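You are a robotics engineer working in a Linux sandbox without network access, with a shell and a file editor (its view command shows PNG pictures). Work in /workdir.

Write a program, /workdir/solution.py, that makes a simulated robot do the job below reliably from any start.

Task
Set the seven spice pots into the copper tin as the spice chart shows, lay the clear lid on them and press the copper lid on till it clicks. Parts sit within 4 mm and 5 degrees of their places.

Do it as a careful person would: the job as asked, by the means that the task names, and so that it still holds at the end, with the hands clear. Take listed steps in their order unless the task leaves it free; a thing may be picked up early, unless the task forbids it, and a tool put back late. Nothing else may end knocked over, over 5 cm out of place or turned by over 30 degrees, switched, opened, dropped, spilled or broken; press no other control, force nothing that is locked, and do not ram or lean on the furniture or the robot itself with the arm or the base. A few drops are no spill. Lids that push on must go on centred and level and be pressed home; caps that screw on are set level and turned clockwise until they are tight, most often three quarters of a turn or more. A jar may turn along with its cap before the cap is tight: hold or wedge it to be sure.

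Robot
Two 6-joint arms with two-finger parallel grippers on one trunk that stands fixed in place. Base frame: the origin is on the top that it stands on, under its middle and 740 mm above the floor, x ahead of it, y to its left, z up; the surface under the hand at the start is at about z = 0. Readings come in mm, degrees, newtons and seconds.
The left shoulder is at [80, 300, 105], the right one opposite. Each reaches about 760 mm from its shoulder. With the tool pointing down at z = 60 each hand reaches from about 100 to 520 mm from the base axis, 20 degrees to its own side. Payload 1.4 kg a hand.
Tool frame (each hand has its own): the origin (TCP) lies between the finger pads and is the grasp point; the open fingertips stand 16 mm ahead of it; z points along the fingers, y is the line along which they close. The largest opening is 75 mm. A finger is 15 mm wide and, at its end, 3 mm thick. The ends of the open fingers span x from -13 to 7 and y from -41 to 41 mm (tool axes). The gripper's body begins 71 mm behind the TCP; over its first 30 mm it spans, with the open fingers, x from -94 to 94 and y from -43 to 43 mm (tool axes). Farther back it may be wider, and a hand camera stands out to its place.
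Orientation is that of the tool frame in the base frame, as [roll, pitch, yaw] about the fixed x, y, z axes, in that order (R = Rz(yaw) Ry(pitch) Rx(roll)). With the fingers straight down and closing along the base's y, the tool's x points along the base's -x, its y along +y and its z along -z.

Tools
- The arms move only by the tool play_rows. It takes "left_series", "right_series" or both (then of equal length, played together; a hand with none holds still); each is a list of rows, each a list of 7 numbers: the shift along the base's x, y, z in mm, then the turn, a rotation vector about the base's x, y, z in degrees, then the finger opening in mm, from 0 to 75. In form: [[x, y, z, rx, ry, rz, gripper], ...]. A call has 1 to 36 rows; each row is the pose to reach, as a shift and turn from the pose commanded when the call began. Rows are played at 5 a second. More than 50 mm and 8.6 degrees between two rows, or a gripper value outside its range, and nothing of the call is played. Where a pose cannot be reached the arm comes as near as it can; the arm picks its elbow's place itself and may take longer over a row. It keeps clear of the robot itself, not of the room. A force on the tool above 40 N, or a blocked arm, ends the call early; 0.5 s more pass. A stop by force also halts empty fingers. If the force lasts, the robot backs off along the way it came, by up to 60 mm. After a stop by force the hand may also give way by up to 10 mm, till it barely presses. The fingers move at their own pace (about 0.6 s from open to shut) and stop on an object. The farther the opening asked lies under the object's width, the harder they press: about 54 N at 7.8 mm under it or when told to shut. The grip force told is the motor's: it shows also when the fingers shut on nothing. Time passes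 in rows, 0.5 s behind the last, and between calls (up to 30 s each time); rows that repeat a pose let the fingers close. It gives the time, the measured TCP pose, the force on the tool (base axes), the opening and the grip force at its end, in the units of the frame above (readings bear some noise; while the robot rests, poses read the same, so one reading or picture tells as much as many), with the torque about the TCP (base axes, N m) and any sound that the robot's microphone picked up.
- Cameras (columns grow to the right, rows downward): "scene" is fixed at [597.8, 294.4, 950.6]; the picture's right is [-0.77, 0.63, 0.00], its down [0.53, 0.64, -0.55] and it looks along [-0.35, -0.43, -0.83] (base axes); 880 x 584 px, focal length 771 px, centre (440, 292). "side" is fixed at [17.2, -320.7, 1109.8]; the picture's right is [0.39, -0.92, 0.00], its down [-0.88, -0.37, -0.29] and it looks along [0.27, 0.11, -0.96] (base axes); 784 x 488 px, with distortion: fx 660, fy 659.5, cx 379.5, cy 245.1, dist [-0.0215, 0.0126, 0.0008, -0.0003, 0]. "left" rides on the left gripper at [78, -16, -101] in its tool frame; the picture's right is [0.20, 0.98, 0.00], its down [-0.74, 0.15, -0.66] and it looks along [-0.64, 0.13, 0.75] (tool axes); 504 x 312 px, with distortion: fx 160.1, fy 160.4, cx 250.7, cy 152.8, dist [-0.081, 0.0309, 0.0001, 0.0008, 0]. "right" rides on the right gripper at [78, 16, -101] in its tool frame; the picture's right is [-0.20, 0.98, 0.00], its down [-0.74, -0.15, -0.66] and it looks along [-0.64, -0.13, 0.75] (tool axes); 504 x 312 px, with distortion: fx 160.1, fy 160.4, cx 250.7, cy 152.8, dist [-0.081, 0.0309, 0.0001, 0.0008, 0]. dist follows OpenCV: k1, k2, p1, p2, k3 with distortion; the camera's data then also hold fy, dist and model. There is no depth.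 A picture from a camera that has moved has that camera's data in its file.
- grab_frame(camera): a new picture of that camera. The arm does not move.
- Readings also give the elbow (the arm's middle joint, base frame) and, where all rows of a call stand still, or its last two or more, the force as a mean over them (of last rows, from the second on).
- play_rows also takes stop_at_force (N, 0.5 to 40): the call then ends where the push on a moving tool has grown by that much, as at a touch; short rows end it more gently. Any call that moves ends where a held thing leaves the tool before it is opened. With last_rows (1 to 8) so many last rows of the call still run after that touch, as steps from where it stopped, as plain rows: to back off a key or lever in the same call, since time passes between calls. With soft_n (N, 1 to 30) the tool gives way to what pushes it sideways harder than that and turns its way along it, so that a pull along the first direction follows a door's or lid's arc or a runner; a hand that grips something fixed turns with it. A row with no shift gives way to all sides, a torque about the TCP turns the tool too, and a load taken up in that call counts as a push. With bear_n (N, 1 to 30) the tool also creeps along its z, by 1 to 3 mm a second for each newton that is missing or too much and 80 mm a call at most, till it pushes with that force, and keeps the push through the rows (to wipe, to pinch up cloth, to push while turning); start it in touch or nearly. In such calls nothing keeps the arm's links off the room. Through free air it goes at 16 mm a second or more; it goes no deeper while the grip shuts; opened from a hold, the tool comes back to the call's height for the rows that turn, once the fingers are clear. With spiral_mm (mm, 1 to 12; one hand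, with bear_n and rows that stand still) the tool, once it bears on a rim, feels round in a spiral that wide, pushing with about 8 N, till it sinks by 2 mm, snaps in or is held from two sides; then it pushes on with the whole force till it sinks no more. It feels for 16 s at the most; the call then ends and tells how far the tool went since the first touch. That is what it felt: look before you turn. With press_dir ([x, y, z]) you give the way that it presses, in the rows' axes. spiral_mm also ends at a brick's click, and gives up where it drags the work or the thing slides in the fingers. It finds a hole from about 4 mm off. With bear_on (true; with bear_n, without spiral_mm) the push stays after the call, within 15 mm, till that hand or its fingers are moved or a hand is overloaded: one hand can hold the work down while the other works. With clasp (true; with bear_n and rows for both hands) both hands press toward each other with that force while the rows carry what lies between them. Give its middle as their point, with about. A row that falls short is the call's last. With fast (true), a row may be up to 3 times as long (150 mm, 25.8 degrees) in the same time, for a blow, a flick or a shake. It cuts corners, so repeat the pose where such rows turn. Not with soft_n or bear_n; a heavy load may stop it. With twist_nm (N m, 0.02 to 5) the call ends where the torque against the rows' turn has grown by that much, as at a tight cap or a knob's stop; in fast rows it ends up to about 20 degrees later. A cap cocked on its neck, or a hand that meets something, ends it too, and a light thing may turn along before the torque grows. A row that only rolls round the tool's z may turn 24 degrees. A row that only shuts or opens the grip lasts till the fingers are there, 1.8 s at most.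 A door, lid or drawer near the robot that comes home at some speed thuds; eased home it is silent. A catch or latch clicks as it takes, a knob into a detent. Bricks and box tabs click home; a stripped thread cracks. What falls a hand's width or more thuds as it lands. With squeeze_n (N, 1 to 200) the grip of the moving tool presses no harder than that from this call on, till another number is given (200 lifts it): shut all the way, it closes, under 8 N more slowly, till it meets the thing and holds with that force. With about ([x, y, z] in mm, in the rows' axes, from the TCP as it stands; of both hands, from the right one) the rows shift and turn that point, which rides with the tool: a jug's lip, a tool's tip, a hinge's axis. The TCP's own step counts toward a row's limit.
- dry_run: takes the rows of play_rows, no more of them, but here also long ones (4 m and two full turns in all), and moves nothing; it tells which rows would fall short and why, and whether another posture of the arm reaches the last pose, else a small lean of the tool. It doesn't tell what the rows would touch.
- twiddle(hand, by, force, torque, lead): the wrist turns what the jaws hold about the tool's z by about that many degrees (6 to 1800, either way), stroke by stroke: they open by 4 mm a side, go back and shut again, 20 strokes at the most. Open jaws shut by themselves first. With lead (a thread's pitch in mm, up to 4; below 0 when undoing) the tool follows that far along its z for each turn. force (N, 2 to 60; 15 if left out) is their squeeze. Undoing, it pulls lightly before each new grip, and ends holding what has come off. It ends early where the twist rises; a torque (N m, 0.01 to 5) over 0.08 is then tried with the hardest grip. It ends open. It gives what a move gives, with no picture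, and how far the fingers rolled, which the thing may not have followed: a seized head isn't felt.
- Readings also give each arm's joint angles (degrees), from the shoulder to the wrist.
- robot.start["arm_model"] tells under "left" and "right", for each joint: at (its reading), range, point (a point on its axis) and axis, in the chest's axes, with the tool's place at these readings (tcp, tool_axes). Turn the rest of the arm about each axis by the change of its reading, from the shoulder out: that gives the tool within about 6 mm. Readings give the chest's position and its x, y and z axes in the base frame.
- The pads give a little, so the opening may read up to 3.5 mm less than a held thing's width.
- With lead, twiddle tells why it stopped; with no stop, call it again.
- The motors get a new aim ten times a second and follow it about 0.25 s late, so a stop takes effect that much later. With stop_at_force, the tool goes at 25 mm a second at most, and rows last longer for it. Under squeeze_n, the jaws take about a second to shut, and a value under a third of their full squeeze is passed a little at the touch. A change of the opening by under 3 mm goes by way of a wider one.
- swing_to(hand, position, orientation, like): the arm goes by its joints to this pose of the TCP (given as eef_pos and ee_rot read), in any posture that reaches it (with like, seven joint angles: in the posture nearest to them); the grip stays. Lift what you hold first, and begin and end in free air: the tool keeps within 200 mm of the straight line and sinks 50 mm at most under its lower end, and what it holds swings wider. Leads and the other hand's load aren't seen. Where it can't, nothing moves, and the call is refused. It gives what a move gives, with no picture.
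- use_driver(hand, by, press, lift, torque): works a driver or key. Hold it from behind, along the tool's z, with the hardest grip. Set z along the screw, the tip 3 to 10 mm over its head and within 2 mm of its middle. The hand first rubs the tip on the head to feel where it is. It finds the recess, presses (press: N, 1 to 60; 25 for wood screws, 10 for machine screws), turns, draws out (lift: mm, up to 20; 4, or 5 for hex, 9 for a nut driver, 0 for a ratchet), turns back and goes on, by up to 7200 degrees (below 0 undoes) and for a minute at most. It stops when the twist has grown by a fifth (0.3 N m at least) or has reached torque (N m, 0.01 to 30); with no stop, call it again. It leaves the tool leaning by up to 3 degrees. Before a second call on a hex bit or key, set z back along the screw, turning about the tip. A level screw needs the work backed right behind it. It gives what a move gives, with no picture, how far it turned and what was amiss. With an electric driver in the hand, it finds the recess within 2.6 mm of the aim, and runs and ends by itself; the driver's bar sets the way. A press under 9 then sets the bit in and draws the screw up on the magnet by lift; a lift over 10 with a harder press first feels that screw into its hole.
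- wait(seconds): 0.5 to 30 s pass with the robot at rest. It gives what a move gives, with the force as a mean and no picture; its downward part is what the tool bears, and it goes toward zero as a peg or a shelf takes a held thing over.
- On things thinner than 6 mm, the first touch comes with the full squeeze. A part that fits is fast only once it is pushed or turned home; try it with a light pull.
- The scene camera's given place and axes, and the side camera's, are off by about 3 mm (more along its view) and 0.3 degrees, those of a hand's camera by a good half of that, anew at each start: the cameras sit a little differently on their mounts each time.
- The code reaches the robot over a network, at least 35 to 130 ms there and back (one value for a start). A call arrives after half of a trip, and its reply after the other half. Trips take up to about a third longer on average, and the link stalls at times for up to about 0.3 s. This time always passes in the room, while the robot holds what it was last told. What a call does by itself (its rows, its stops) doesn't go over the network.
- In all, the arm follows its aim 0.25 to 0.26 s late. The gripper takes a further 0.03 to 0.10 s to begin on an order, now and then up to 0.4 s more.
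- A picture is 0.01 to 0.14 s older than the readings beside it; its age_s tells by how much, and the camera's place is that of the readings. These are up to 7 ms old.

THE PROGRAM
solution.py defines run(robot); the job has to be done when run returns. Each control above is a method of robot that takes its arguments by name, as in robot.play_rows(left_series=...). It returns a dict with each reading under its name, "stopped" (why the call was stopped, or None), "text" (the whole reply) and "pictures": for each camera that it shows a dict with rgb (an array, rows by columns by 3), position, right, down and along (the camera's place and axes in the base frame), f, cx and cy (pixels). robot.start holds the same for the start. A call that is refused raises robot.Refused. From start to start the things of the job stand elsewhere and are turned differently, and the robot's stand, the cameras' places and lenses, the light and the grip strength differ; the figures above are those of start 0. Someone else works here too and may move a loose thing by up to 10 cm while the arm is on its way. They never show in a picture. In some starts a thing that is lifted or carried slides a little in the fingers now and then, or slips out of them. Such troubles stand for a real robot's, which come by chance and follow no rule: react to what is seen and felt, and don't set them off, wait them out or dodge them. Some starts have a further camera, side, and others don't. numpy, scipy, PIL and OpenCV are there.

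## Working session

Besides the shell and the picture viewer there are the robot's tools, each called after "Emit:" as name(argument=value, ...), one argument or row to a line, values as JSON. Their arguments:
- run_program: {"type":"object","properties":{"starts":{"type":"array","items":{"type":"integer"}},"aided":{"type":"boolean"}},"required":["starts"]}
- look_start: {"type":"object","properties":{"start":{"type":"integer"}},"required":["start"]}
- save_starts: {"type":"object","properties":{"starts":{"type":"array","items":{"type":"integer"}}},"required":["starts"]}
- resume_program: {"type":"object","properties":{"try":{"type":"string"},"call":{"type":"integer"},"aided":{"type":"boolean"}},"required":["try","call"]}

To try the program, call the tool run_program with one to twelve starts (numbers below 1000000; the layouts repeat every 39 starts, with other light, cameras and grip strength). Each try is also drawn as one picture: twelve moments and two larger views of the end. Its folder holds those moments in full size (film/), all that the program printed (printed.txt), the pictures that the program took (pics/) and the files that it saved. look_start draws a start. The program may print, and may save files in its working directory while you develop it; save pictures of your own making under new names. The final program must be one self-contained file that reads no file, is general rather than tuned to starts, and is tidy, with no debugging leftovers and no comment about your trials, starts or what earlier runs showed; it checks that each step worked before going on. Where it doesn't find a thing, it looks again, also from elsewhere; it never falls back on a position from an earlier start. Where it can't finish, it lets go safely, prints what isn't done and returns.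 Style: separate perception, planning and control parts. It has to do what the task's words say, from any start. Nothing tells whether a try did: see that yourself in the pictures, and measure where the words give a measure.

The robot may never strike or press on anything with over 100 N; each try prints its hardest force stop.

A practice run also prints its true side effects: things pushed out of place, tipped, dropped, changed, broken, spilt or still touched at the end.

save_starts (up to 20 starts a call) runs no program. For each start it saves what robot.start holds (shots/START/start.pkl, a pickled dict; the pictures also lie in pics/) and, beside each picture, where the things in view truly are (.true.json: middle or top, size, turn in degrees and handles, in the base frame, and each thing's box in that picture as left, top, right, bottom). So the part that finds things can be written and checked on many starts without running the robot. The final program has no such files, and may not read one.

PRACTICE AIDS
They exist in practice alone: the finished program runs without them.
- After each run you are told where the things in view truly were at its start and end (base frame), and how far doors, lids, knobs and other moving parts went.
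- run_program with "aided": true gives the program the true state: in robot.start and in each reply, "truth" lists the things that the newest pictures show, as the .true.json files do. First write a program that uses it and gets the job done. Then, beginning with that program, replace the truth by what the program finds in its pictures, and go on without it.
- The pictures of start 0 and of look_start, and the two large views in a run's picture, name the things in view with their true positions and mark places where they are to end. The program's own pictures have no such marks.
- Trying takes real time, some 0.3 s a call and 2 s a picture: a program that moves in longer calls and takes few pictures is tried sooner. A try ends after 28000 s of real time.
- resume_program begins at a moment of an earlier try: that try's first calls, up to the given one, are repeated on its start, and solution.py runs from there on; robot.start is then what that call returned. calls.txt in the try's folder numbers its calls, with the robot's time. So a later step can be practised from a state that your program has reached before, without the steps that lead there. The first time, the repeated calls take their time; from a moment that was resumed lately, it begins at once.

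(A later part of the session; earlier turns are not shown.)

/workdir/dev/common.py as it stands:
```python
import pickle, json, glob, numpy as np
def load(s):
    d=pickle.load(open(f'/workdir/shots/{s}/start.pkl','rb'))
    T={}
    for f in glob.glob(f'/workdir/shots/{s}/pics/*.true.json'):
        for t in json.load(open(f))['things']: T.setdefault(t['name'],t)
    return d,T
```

```bash
cd /workdir/dev; cat >> common.py <<'E'
import cv2
def proj(p,P):
    P=np.asarray(P,float); d=P-p['position']
    x=d@p['right'];y=d@p['down'];z=d@p['along']
    x=x/z;y=y/z
    k=p.get('dist')
    if k is not None:
        r2=x*x+y*y; s=1+k[0]*r2+k[1]*r2*r2+k[4]*r2**3
        x,y=x*s+2*k[2]*x*y+k[3]*(r2+2*x*x), y*s+k[2]*(r2+2*y*y)+2*k[3]*x*y
    return np.stack([p['f']*x+p['cx'],p.get('fy',p['f'])*y+p['cy']],-1)
def warp(p,P):
    uv=proj(p,P).astype(np.float32)
    return cv2.remap(p['rgb'],uv[...,0],uv[...,1],cv2.INTER_CUBIC)
def save(n,im): cv2.imwrite('/workdir/pics/'+n,np.ascontiguousarray(im[...,::-1]) if im.ndim==3 else im)
def tile(ims,n):
    ims=list(ims)
    while len(ims)%n: ims.append(np.zeros_like(ims[0]))
    return np.vstack([np.hstack(ims[i:i+n]) for i in range(0,len(ims),n)])
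E
python3 -c "
from common import *
for k in range(0,39,20):
    save(f'm_scene{k}.png',tile([cv2.putText(cv2.resize(load(s)[0]['pictures']['scene']['rgb'],(440,292),interpolation=cv2.INTER_AREA),str(s),(5,20),0,0.7,(255,255,0),2) for s in range(k,min(39,k+20))],4))
d,T=load(1)
save('chart1.png',cv2.resize(d['pictures']['scene']['rgb'][0:240,160:480],None,fx=4,fy=4,interpolation=cv2.INTER_CUBIC))
"
```

```text
(no output)
```

View /workdir/pics/m_scene0.png

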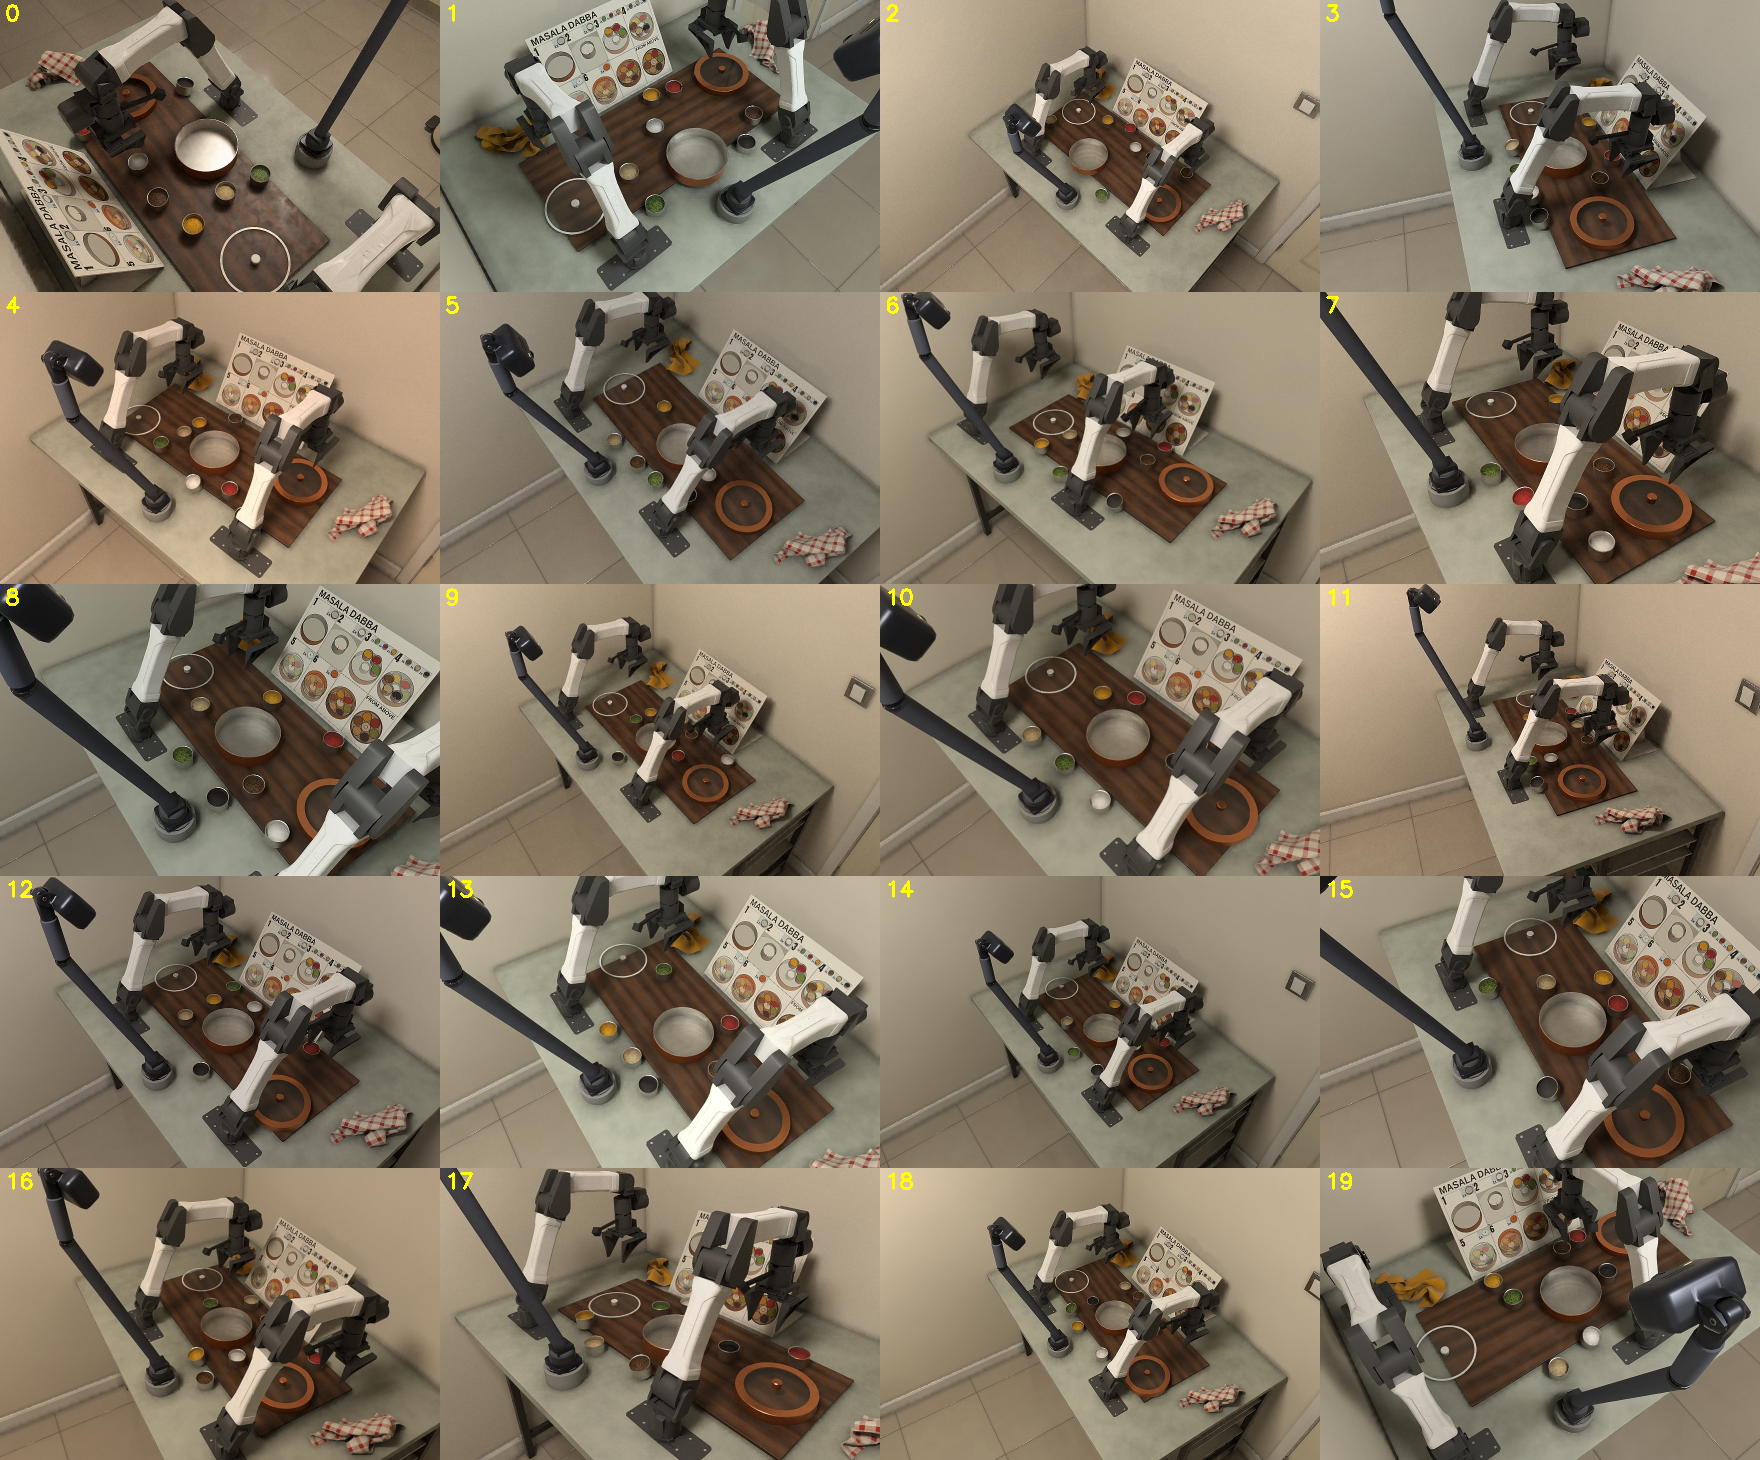

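View /workdir/pics/m_scene20.png

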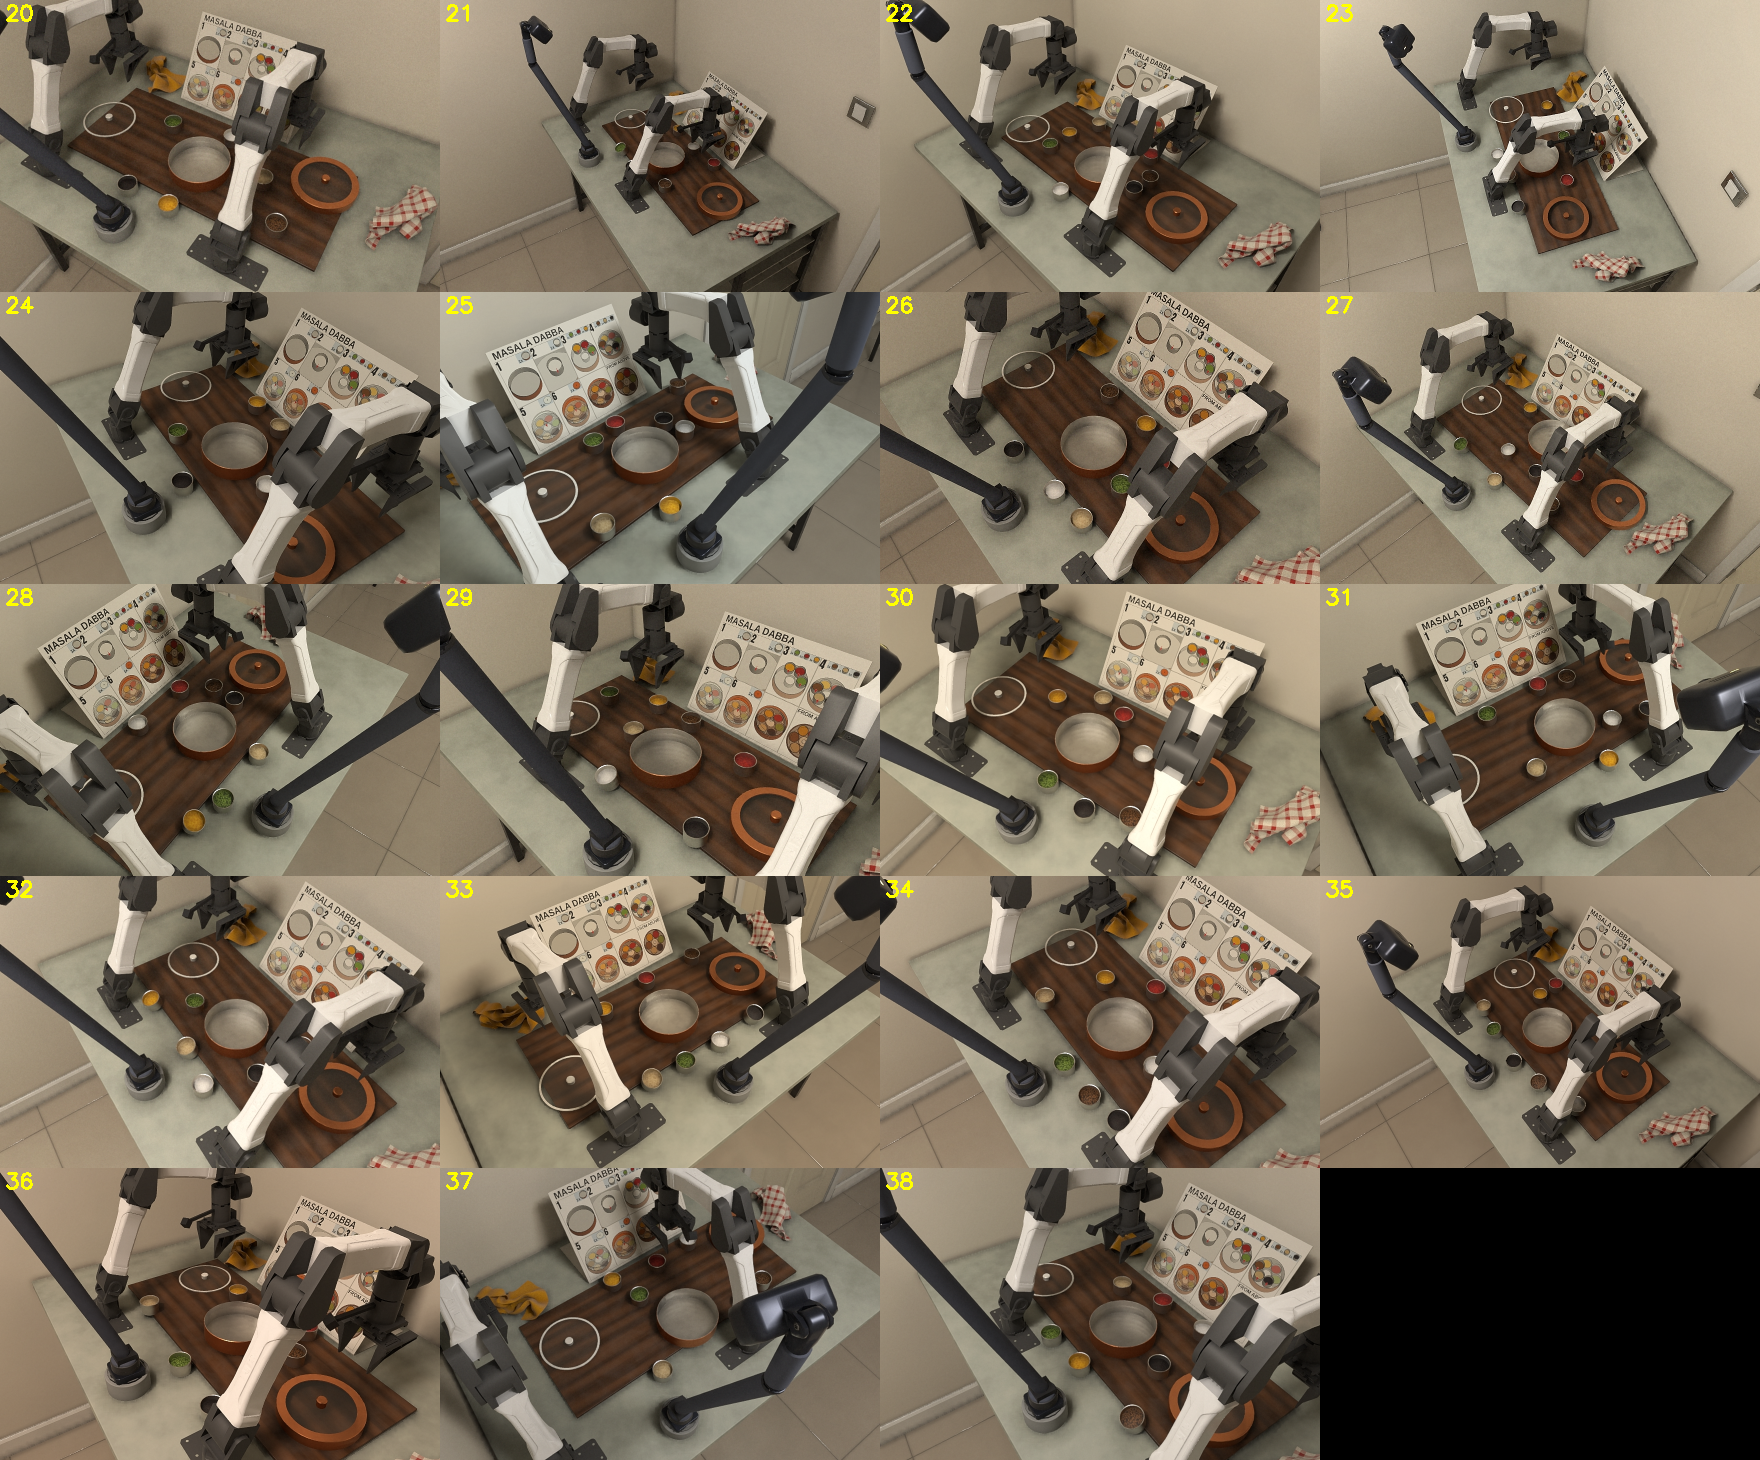

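View /workdir/pics/chart1.png

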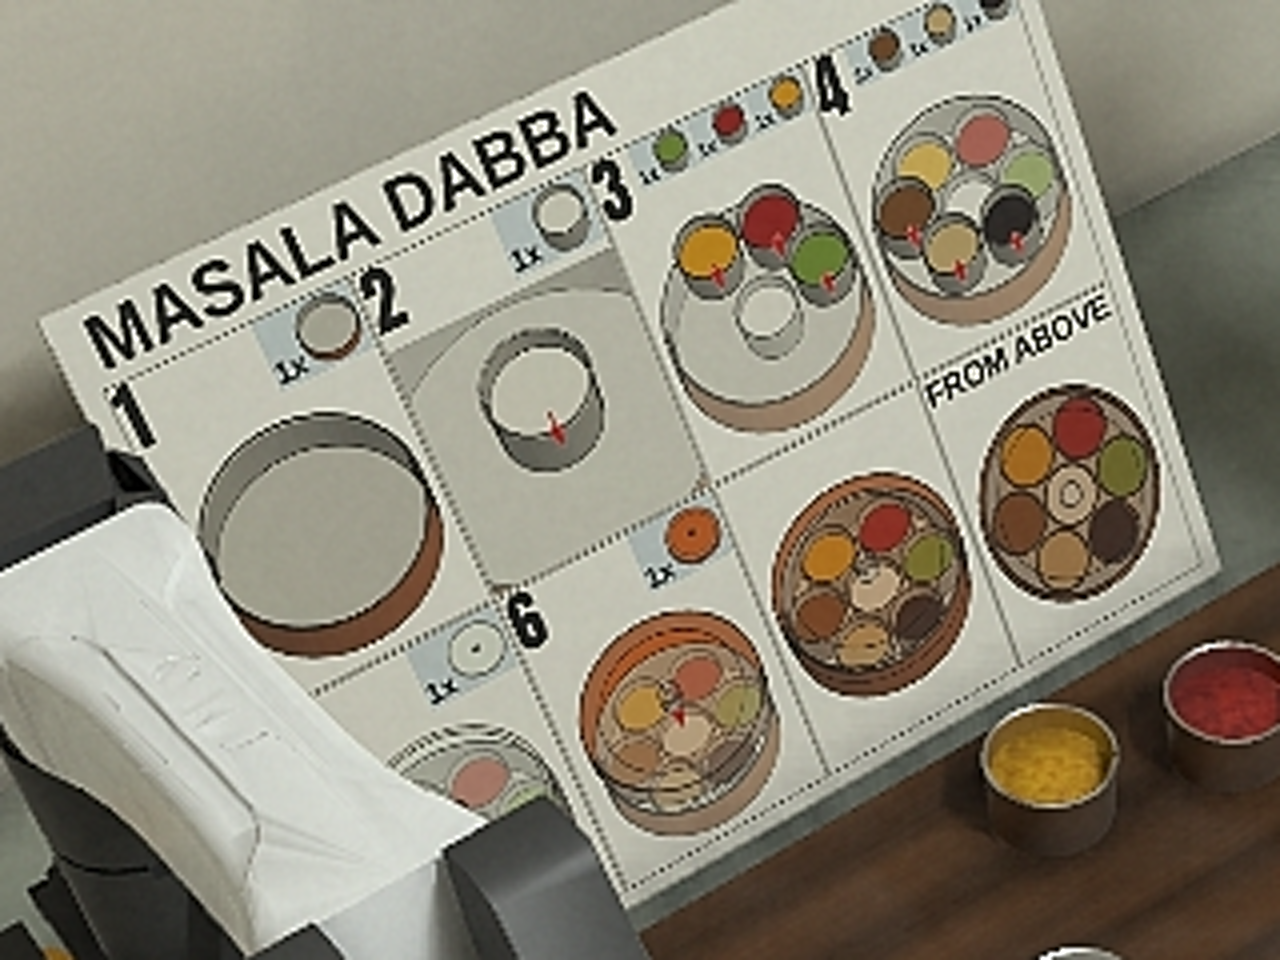

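```bash
cd /workdir/dev; cat > chart.py <<'E'
from common import *
from scipy.optimize import least_squares
d,T=load(1); p=d['pictures']['scene']
# corners in start 1
uv=np.array([[38,316],[628,935],[1222,570]])/4+[160-0.4,-0.4]
c=np.array(T['spice chart']['centre'])
def P(q): return np.array([[q[0],c[1]+210,q[1]],[q[2],c[1]+210,q[3]],[q[2],c[1]-210,q[3]]])
r=least_squares(lambda q:(proj(p,P(q))-uv).ravel(),[640,265,520,0]); print(r.x,r.fun,c)
ims=[]
for s in range(39):
    d,T=load(s); t=T['spice chart']; c=np.array(t['centre']); a=np.radians(t['yaw']+90)
    R=np.array([[np.cos(a),-np.sin(a),0],[np.sin(a),np.cos(a),0],[0,0,1]])
    u,v=np.meshgrid(np.linspace(220,-220,220),np.linspace(1.03,-0.03,156))
    L=np.stack([r.x[2]-612+v*(r.x[0]-r.x[2]),u,r.x[3]+v*(r.x[1]-r.x[3])],-1)
    W=L@R.T+[c[0],c[1],0]
    for cam in('scene','side'): ims.append(cv2.putText(warp(d['pictures'][cam],W),str(s),(170,20),0,0.6,(255,0,0),2))
save('charts.png',tile(ims,8))
E
python3 chart.py
```

```text
[646.81839626 283.79452889 454.68587239  76.96323553] [ 8.52651283e-14  5.68434189e-14 -4.62858198e+01  2.50687809e+01
  2.25129901e+01 -8.88323064e+00] [612.  10. 133.]
```

View /workdir/pics/charts.png

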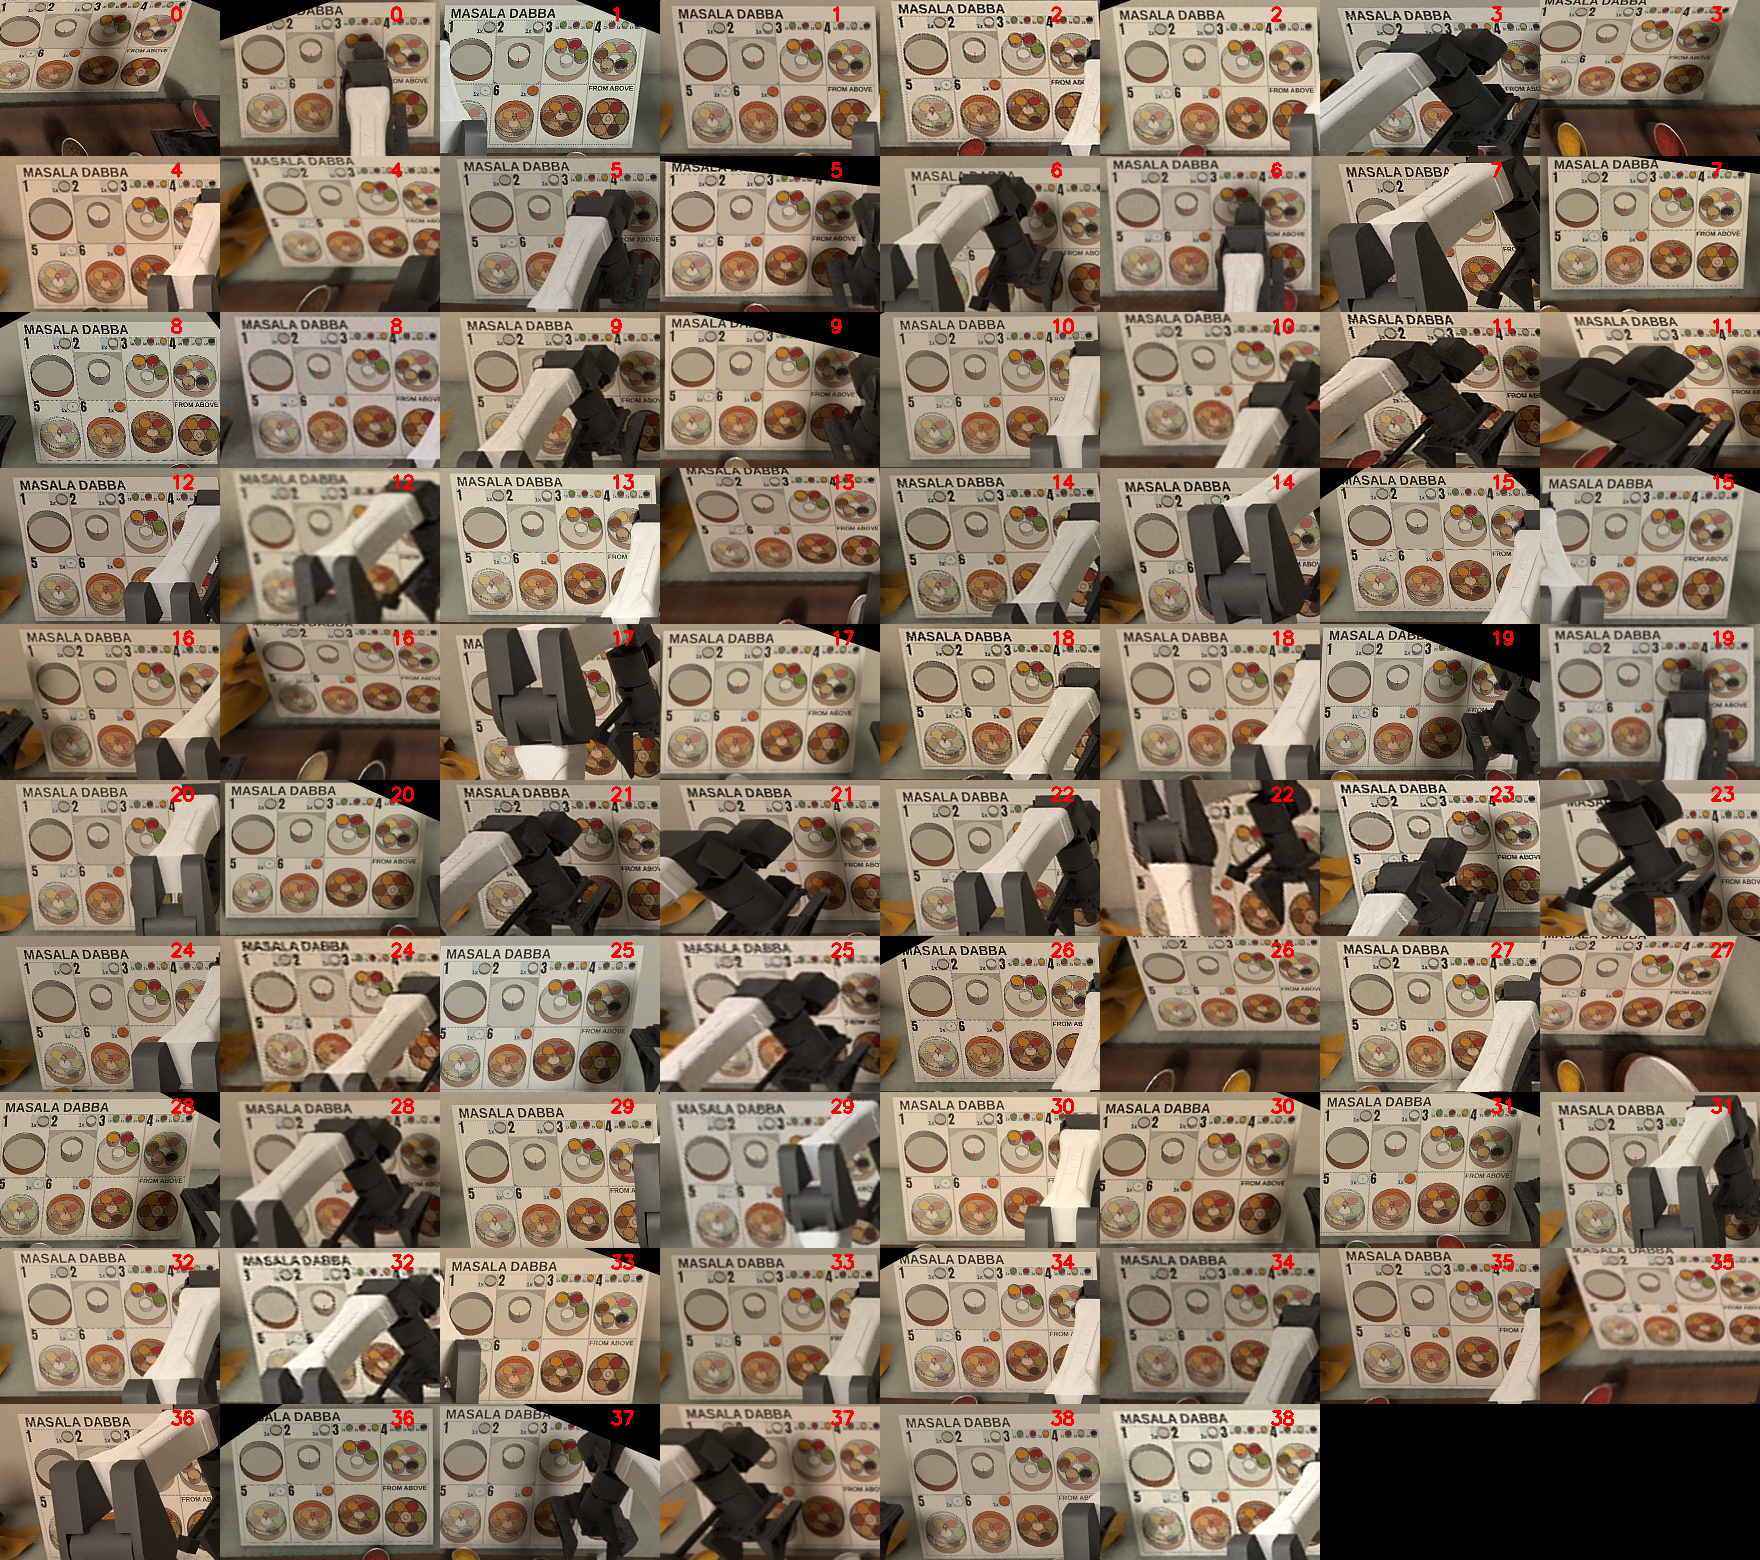

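```bash
cd /workdir/dev; cat > chart.py <<'E'
from common import *
from scipy.optimize import least_squares
d,T=load(1); p=d['pictures']['scene']
uv=np.array([[38,316],[1222,570]])/4+[160-0.4,-0.4]
c=np.array(T['spice chart']['centre'])
def P(q): return np.array([[q[0],c[1]+210,q[1]],[q[2],c[1]-210,q[3]]])
r=least_squares(lambda q:(proj(p,P(q))-uv).ravel(),[640,265,520,0]); print(r.x,r.fun,c)
ims=[]
def get(s,cam):
    d,T=load(s); t=T['spice chart']; c=np.array(t['centre']); a=np.radians(t['yaw']+90)
    R=np.array([[np.cos(a),-np.sin(a),0],[np.sin(a),np.cos(a),0],[0,0,1]])
    Lh=np.hypot(r.x[0]-r.x[2],r.x[1]-r.x[3])
    u,v=np.meshgrid(np.linspace(220,-220,440*3),np.linspace(1.03,-0.03,int(Lh*1.06*3)))
    L=np.stack([r.x[2]-612+v*(r.x[0]-r.x[2]),u,r.x[3]+v*(r.x[1]-r.x[3])],-1)
    W=L@R.T+[c[0],c[1],0]
    return warp(d['pictures'][cam],W)
ref=get(36,'side'); g=lambda i:cv2.GaussianBlur(cv2.cvtColor(i,cv2.COLOR_RGB2GRAY).astype(np.float32),(0,0),3)
for s,cam in [(36,'side'),(1,'scene'),(8,'scene'),(20,'side'),(25,'scene'),(28,'scene'),(31,'scene'),(33,'scene'),(7,'side'),(17,'side'),(30,'side'),(27,'scene'),(35,'scene'),(29,'scene'),(38,'scene')]:
    im=get(s,cam); H=np.eye(3,dtype=np.float32)
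    for sg in(4,1):
        cc,H=cv2.findTransformECC(cv2.GaussianBlur(g(ref),(0,0),sg*3),cv2.GaussianBlur(g(im),(0,0),sg*3),H,cv2.MOTION_HOMOGRAPHY,(3,30,1e-5))
    w=cv2.warpPerspective(im,H,im.shape[1::-1],flags=cv2.INTER_CUBIC|cv2.WARP_INVERSE_MAP).astype(np.float32)
    w*=220/np.percentile(w.reshape(-1,3),75,axis=0); print(s,cc)
    if cc>0.6: ims.append(w)
m=np.median(ims,0); m=m+1.0*(m-cv2.GaussianBlur(m,(0,0),3))
save('chart.png',np.clip(m,0,255).astype(np.uint8))
E
python3 chart.py
```

```text
[646.81839626 283.79452889 510.92622832  13.50851807] [ 2.84217094e-14 -8.52651283e-14  1.02318154e-12  2.04636308e-12] [612.  10. 133.]
36 0.9999999422300455
1 0.5694006343547244
8 0.6353269453024968
20 0.49328496660920534
25 0.6387791878211103
28 0.6095139030411635
31 0.5955186829580925
33 0.5138610736493583
7 0.5190531407967199
17 0.5974906150101246
30 0.6809058031158575
27 0.4257633950998655
35 0.5613776812568231
29 0.6329007837764586
38 0.6157251045780985
```

View /workdir/pics/chart.png

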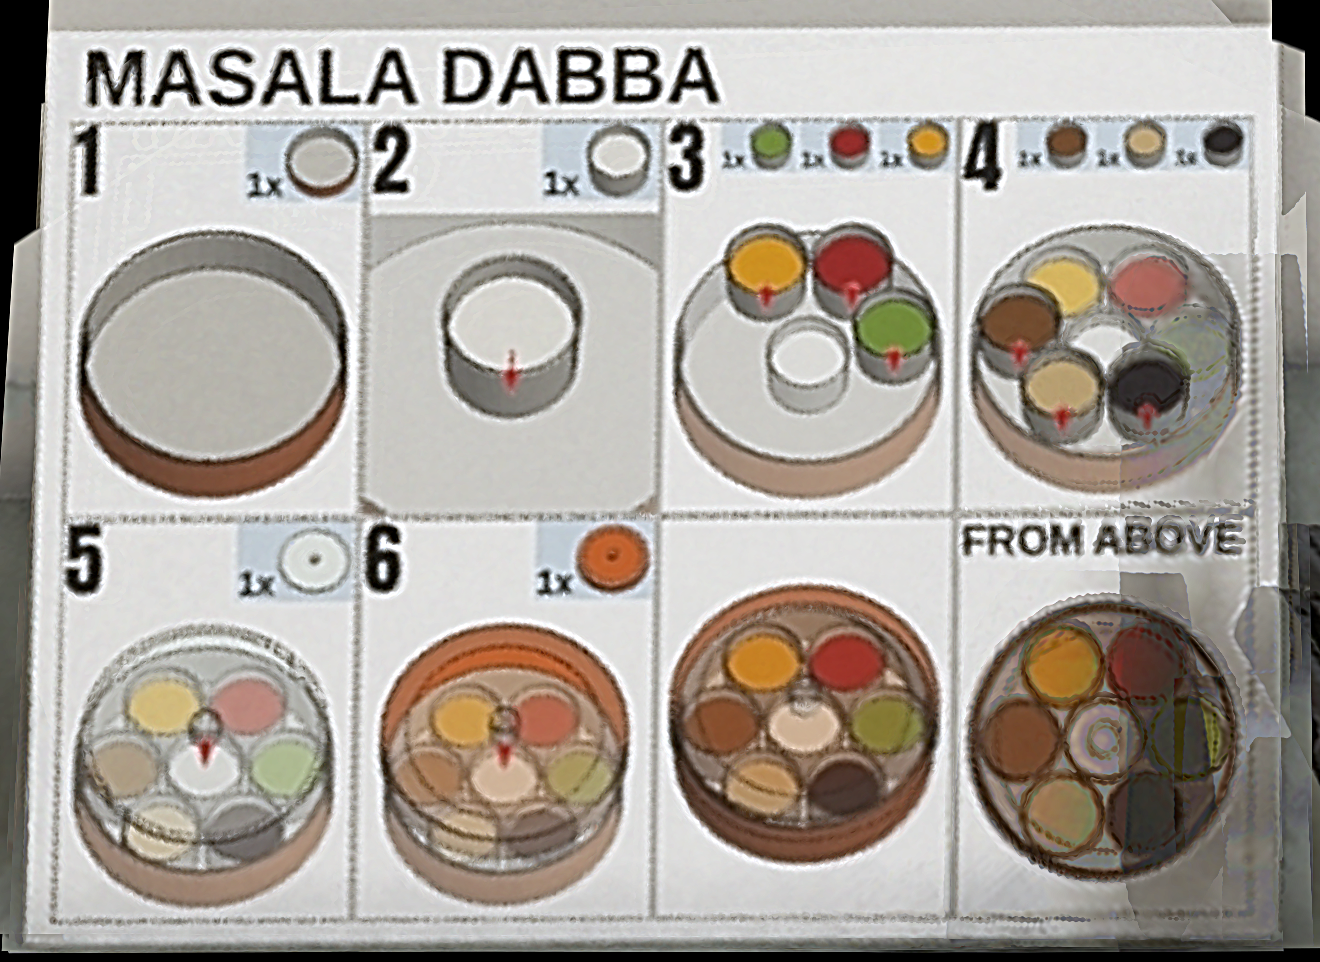

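```bash
cd /workdir/dev; cat > kin.py <<'E'
import numpy as np, pickle, time
from scipy.spatial.transform import Rotation as Rot
def rotvec(v):
    v=np.asarray(v,float); a=np.linalg.norm(v)
    if a<1e-12: return np.eye(3)
    x,y,z=v/a; K=np.array([[0,-z,y],[z,0,-x],[-y,x,0]])
    return np.eye(3)+np.sin(a)*K+(1-np.cos(a))*K@K
def logrot(R): return Rot.from_matrix(R).as_rotvec()
J=[0,1,3,4,5,6]
DOWN=np.diag([-1.,1,-1])
def down(yaw,tilt=0,side=0):
    return rotvec([0,0,np.radians(yaw)])@rotvec([0,-np.radians(tilt),0])@rotvec([np.radians(side),0,0])@DOWN
class Kin:
    def __init__(s,start,hand):
        m=start['arm_model'][hand]; c=np.array(start['chest position'])
        s.q0=np.radians(m['at'])[J]; s.lim=np.radians(m['range'])[J]
        s.pt=np.array(m['point'])[J]+c; s.ax=np.array(m['axis'])[J]; s.ax/=np.linalg.norm(s.ax,axis=1)[:,None]
        s.p0=np.array(m['tcp'])+c; s.R0=Rot.from_matrix(np.array(m['tool_axes']).T).as_matrix()
    def fk(s,q,full=False):
        R=np.eye(3);t=np.zeros(3);A=[];P=[]
        for i in range(6):
            A.append(R@s.ax[i]);P.append(R@s.pt[i]+t)
            R=R@rotvec(s.ax[i]*(q[i]-s.q0[i])); t=P[-1]-R@s.pt[i]
        if full: return R@s.p0+t,R@s.R0,np.array(A),np.array(P)
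        return R@s.p0+t,R@s.R0
    def ik(s,p,R,q=None):
        if q is None:
            q=s.q0.copy(); a=np.arctan2(p[1]-s.pt[0,1],p[0]-s.pt[0,0]); q[0]=a*s.ax[0,2]
            y=np.arctan2(-R[1,0],-R[0,0])-a; q[5]=((y+np.pi)%(2*np.pi)-np.pi)*np.sign(s.ax[5,2])
        q=np.array(q)
        for it in range(40):
            pp,RR,A,P=s.fk(q,True)
            e=np.r_[p-pp,200*logrot(R@RR.T)]
            if np.abs(e).max()<0.01: break
            Jm=np.vstack([np.cross(A,pp-P).T,200*A.T])
            dq=np.linalg.solve(Jm.T@Jm+25*np.eye(6),Jm.T@e)
            q=q+dq*min(1,0.4/np.abs(dq).max())
        return q,np.linalg.norm(e),np.degrees(min((q-s.lim[:,0]).min(),(s.lim[:,1]-q).min()))
E
python3 -c "
from kin import *; from common import *
np.set_printoptions(precision=1,suppress=True,linewidth=200)
d,T=load(0); k=Kin(d,'right')
print(k.fk(np.radians(d['right_joint angles'])[J]))
for z in (20,45,100,150,200):
  for r in (100,150,200,300,400,450,500,520,540):
    q,e,m=k.ik(np.array([60+r,-300,z]),down(0)); print(z,r,np.degrees(q),round(e,1),round(m))
"
```

```text
(array([ 398.3, -297.6,  130.9]), array([[-1.,  0.,  0.],
       [ 0.,  1.,  0.],
       [-0.,  0., -1.]]))
20 100 [ -0.  -25.6 148.5  57.1  90.   -0. ] 0.0 26
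20 150 [ -0.  -12.3 140.1  52.2  90.    0. ] 0.0 35
20 200 [ -0.   -0.8 130.1  50.7  90.    0. ] 0.0 37
20 300 [ -0.   19.9 105.6  54.6  90.    0. ] 0.0 33
20 400 [-0.  41.6 71.8 66.6 90.   0. ] 0.0 21
20 450 [-0.  57.3 43.6 79.1 90.   0. ] 0.0 9
20 500 [-0.  64.2 32.3 82.5 90.   0. ] 28.4 6
20 520 [-0.  65.7 30.5 82.7 90.   0. ] 46.8 5
20 540 [-0.  66.9 29.1 82.7 90.   0. ] 65.3 5
45 100 [ -0.  -27.6 143.7  64.   90.   -0. ] 0.0 24
45 150 [ -0.  -14.6 135.7  58.9  90.    0. ] 0.0 29
45 200 [ -0.   -3.  126.1  56.9  90.    0. ] 0.0 31
45 300 [ -0.   18.1 102.   60.   90.    0. ] 0.0 28
45 400 [-0.  40.8 67.4 71.8 90.   0. ] 0.0 16
45 450 [-0.  58.7 35.3 86.  90.   0. ] 0.0 2
45 500 [-0.  63.6 28.7 87.  90.   0. ] 36.9 1
45 520 [-0.  64.8 27.3 86.9 90.   0. ] 55.2 1
45 540 [-0.  65.5 27.  86.1 90.   0. ] 73.2 2
100 100 [ -0.  -29.  131.8  77.2  90.   -0. ] 0.0 11
100 150 [ -0.  -17.1 124.7  72.4  90.    0. ] 0.0 16
100 200 [ -0.   -5.8 115.8  70.   90.    0. ] 0.0 18
100 300 [-0.  15.9 92.  72.  90.   0. ] 0.0 16
100 400 [-0.  41.4 53.9 84.7 90.   0. ] 0.0 3
100 450 [-0.  57.1 27.  95.6 90.   0. ] 14.1 -8
100 500 [-0.  59.1 27.  92.9 90.   0. ] 56.9 -5
100 520 [-0.  59.8 27.  91.9 90.   0. ] 74.2 -4
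100 540 [-0.  60.5 27.  90.9 90.   0. ] 91.6 -3
150 100 [ -0.  -27.7 119.7  88.   90.   -0. ] 0.0 0
150 150 [ -0.  -16.7 113.1  83.6  90.    0. ] 0.0 4
150 200 [ -0.   -5.9 104.5  81.4  90.    0. ] 0.0 7
150 300 [-0.  16.2 80.3 83.5 90.   0. ] 0.0 5
150 400 [ -0.   48.1  30.1 101.8  90.    0. ] 0.0 -14
150 450 [ -0.   52.3  27.  100.1  90.    0. ] 37.1 -12
150 500 [-0.  54.6 27.  97.1 90.   0. ] 78.4 -9
150 520 [-0.  55.5 27.  96.  90.   0. ] 95.1 -8
150 540 [-0.  56.2 27.  95.  90.   0. ] 112.0 -7
200 100 [ -0.  -24.5 106.1  98.4  90.   -0. ] 0.0 -10
200 150 [ -0.  -14.3  99.7  94.6  90.    0. ] 0.0 -7
200 200 [-0.  -3.8 91.1 92.8 90.   0. ] 0.0 -5
200 300 [-0.  19.2 64.6 96.2 90.   0. ] 0.0 -8
200 400 [ -0.   45.1  27.  107.5  90.    0. ] 25.2 -20
200 450 [ -0.   48.   27.  104.1  90.    0. ] 63.7 -16
200 500 [ -0.   50.5  27.  101.   90.    0. ] 103.2 -13
200 520 [-0.  51.4 27.  99.8 90.   0. ] 119.4 -12
200 540 [-0.  52.3 27.  98.8 90.   0. ] 135.7 -11
```

```bash
cd /workdir/dev; cat > harness.py <<'E'
class H:
    def __init__(s,robot):
        s.r=robot; s.last=robot.start; s.log=[]
        s.k={h:Kin(robot.start,h) for h in('left','right')}; s.g={h:75 for h in s.k}
    def pose(s,h):
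        return np.array(s.last[h+'_eef_pos']),Rot.from_euler('xyz',s.last[h+'_ee_rot'],degrees=True).as_matrix()
    def rel(s,h,d,w=(0,0,0),g=None,step=30,hold=1,**kw):
        if g is not None: s.g[h]=g
        d=np.array(d,float);w=np.array(w,float)
        n=int(max(1,np.ceil(np.linalg.norm(d)/step),np.ceil(np.linalg.norm(w)/8)))
        rows=[[*(d*min(i,n)/n),*(w*min(i,n)/n),s.g[h]] for i in range(1,n+1+hold)][:36]
        t=time.time()
        s.last=s.r.play_rows(**{h+'_series':[[float(x) for x in r] for r in rows]},**kw)
        L=s.last
        print('mv',h,np.round(d,1),np.round(w,1),'->',L[h+'_eef_pos'],L[h+'_ee_rot'],'F',L[h+'_ft_force'],'g',L[h+'_gripper_width'],L[h+'_gripper_force'],L['stopped'],L['clock'],round(time.time()-t,1))
        return L
    def go(s,h,p,R,**kw):
        p0,R0=s.pose(h)
        return s.rel(h,np.array(p)-p0,np.degrees(logrot(R@R0.T)),**kw)
    def snap(s,cam,tag=''):
        t=time.time()
        o=s.r.grab_frame(camera=cam); s.log.append(dict(tag=tag,cam=cam,out=o,last={k:v for k,v in s.last.items() if k!='pictures'})); return o
    def done(s):
        pickle.dump((dict(s.r.start),s.log),open('log.pkl','wb'))
E
cat > e1.py <<'E'
def run(robot):
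    h=H(robot)
    o=h.go('right',[300,-120,130],down(40))
    print(o['text']); print(o.keys(), o['pictures'].keys())
    t=time.time();o=h.snap('right'); print(time.time()-t,o.keys(),o['text'])
    h.go('right',[290,0,110],down(50));h.snap('right');h.snap('scene')
    h.go('right',[290,0,110],down(50,20));h.snap('right')
    h.go('right',[290,0,110],down(0),g=30);h.snap('right');h.snap('scene')
    h.go('right',[290,0,110],down(0),g=0);h.snap('right');h.snap('scene')
    print(robot.dry_run(right_series=[[200,0,0,0,0,0,75]])['text'])
    h.go('right',[290,-30,130],down(0),g=75)
    h.go('left',[290,110,130],down(-90,20));h.snap('left');h.snap('scene')
    h.done()
E
cat kin.py harness.py e1.py > ../solution.py
```

```text
(no output)
```

Emit:
run_program(
  starts=[10],
  aided=true,
)

```text
start 10: the program ran to its end; ended at 15 s after 18 calls; force stops 0; side effects: none; picture: runs/004_start10/film.png
truly, at the start (base frame, mm): copper spice tin middle [290.0, 0.0, 33.0], turned -90.0 degrees; salt pot middle [118.0, -109.0, 18.0], turned 0.0 degrees; turmeric pot middle [372.0, 150.0, 28.0], turned -90.0 degrees; chilli pot middle [432.0, 63.0, 28.0], turned 90.0 degrees; fennel pot middle [126.0, 42.0, 18.0], turned -98.0 degrees; mustard pot middle [343.0, -170.0, 28.0], turned 108.0 degrees; dry mango pot middle [118.0, 181.0, 18.0], turned -91.0 degrees; cumin pot middle [437.0, -171.0, 28.0], turned 116.0 degrees; clear inner lid middle [323.0, 351.0, 19.0], turned 11.0 degrees; copper window lid middle [326.0, -333.0, 32.0], turned 2.0 degrees; saffron napkin middle [596.0, 391.0, 18.0], its own corners [[677.0, 476.0, 1.0], [582.0, 444.0, 1.0], [526.0, 393.0, 1.0], [648.0, 309.0, 2.0]], 30% lying open; red checked tea towel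 middle [409.0, -545.0, 27.0], its own corners [[535.0, -581.0, 5.0], [433.0, -544.0, 1.0], [270.0, -505.0, 3.0], [407.0, -472.0, 1.0]], 18% lying open; teak board middle [330.0, 0.0, 5.0], turned -90.0 degrees; spice chart middle [620.0, -51.0, 133.0], turned -90.0 degrees
truly, at the end (base frame, mm): copper spice tin middle [290.0, 0.0, 33.0], turned -90.0 degrees; salt pot middle [118.0, -109.0, 18.0], turned 0.0 degrees; turmeric pot middle [372.0, 150.0, 28.0], turned -90.0 degrees; chilli pot middle [432.0, 63.0, 28.0], turned 90.0 degrees; fennel pot middle [126.0, 42.0, 18.0], turned -98.0 degrees; mustard pot middle [343.0, -170.0, 28.0], turned 108.0 degrees; dry mango pot middle [118.0, 181.0, 18.0], turned -91.0 degrees; cumin pot middle [437.0, -171.0, 28.0], turned 116.0 degrees; clear inner lid middle [323.0, 351.0, 19.0], turned 11.0 degrees; copper window lid middle [326.0, -333.0, 32.0], turned 2.0 degrees; teak board middle [330.0, 0.0, 5.0], turned -90.0 degrees; spice chart middle [620.0, -51.0, 133.0], turned -90.0 degrees; saffron napkin middle [596.0, 391.0, 18.0], its own corners [[677.0, 476.0, 1.0], [582.0, 444.0, 1.0], [526.0, 393.0, 1.0], [648.0, 309.0, 2.0]], 30% lying open
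mv right [-98.6 176.8   7.9] [-0.5  0.1 40.2] -> [298.1, -120.4, 130.6] [179.8, 0.3, -140.3] F [-0.8, -1.6, -1.5] g 75.0 0.0 None 2.2 1.0
clock: 2.2
left_eef_pos: [399.6, 297.8, 122.3]
left_ee_rot: [-179.8, 0.4, -179.7]
left_ft_force: [0.3, 0.1, 0.5]
left_torque: [-0.01, -0.03, 0.03]
left_gripper_width: 75.0
left_gripper_force: 0.0
left_joint angles: [0.2, 24.7, 0.0, 74.9, 79.9, 89.8, 0.5]
left_elbow: [190.1, 300.0, 345.0]
right_eef_pos: [298.1, -120.4, 130.6]
right_ee_rot: [179.8, 0.3, -140.3]
right_ft_force: [-0.8, -1.6, -1.5]
right_torque: [-0.01, -0.04, -0.01]
right_gripper_width: 75.0
right_gripper_force: 0.0
right_joint angles: [37.3, 15.2, 0.0, 86.0, 78.5, 89.8, -2.4]
right_elbow: [130.8, -245.9, 359.8]
right joints allow a turn about the tool's z of: [120.0, -120.0]
chest position: [-0.0, -0.1, 104.9]
chest axes: [[1.0, 0.0, 0.0], [0.0, 1.0, 0.0], [0.0, 0.0, 1.0]]
dict_keys(['stopped', 'text', 'clock', 'left_eef_pos', 'left_ee_rot', 'left_ft_force', 'left_torque', 'left_gripper_width', 'left_gripper_force', 'left_joint angles', 'left_elbow', 'right_eef_pos', 'right_ee_rot', 'right_ft_force', 'right_torque', 'right_gripper_width', 'right_gripper_force', 'right_joint angles', 'right_elbow', "right joints allow a turn about the tool's z of", 'chest position', 'chest axes', 'truth', 'pictures']) dict_keys([])
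0.7691535949707031 dict_keys(['stopped', 'text', 'taken', 'truth', 'pictures']) taken
mv right [ -8.1 120.4 -20.6] [-0.4  0.1 10.3] -> [292.5, 0.0, 109.9] [-179.8, -0.2, -129.5] F [-2.9, -2.6, 0.0] g 75.0 0.1 None 4.2 0.8
mv right [-2.5  0.   0.1] [ 15.7 -12.8  -0.5] -> [288.7, -0.1, 109.1] [179.9, 19.5, -130.0] F [1.4, 0.8, 0.9] g 75.0 0.0 None 5.9 0.7
mv right [1.3 0.1 0.9] [ -8.6  18.2 -49.5] -> [291.8, 0.6, 110.8] [-179.8, 0.6, -179.8] F [-2.4, -2.0, -0.2] g 30.1 0.1 None 8.3 0.9
mv right [-1.8 -0.6 -0.8] [ 0.2  0.6 -0.2] -> [289.7, -0.5, 109.4] [-179.7, 0.1, 179.9] F [-0.2, -0.8, -1.7] g 0.0 41.7 None 9.6 0.4
right hand would fall short: row 1 (row 1: joint 4 at its end (1 is at the shoulder); short by 141.0 mm and 0.0 degrees; no clear posture reaches the last pose from here; it does with the tool turned by [21.0, -21.0, 0.0] degrees about the base axes)
mv right [  0.3 -29.5  20.6] [0.3 0.1 0.1] -> [291.8, -28.8, 129.3] [180.0, -0.2, 179.3] F [1.3, 2.2, 0.5] g 75.0 0.1 None 11.2 0.5
mv left [-109.7 -187.8    7.6] [-15.2 -15.6 -89.3] -> [290.1, 109.8, 129.6] [-179.7, 19.5, 90.6] F [0.7, -0.3, 1.4] g 75.0 0.0 None 14.4 1.3
```

```bash
cd /workdir; ls -R runs/004_start10 | head -70; cat runs/004_start10/calls.txt | cut -c1-200| head -8; cd dev; python3 -c "
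from common import *
st,log=pickle.load(open('../runs/004_start10/log.pkl','rb'))
ims=[cv2.resize(l['out']['pictures'][l['cam']]['rgb'],None,fx=1.75,fy=1.75,interpolation=cv2.INTER_CUBIC) for l in log if l['cam']!='scene']
save('a.png',tile(ims,2))
"
```

```text
runs/004_start10:
calls.txt
film
film.png
log.pkl
pics
printed.txt
solution.py

runs/004_start10/film:
00_0s.png
01_0s.png
02_4s.png
03_4s.png
04_9s.png
05_9s.png
06_10s.png
07_10s.png
08_15s.png
09_15s.png
10_15s.png
11_15s.png

runs/004_start10/pics:
000_left.json
000_left.png
000_right.json
000_right.png
000_scene.json
000_scene.png
000_side.json
000_side.png
002_right.json
002_right.png
004_right.json
004_right.png
005_scene.json
005_scene.png
007_right.json
007_right.png
009_right.json
009_right.png
010_scene.json
010_scene.png
012_right.json
012_right.png
013_scene.json
013_scene.png
017_left.json
017_left.png
018_scene.json
018_scene.png
1 2.2 s play_rows
2 2.4 s grab_frame
3 4.2 s play_rows
4 4.3 s grab_frame
5 4.5 s grab_frame
6 5.9 s play_rows
7 6.0 s grab_frame
8 8.3 s play_rows
```

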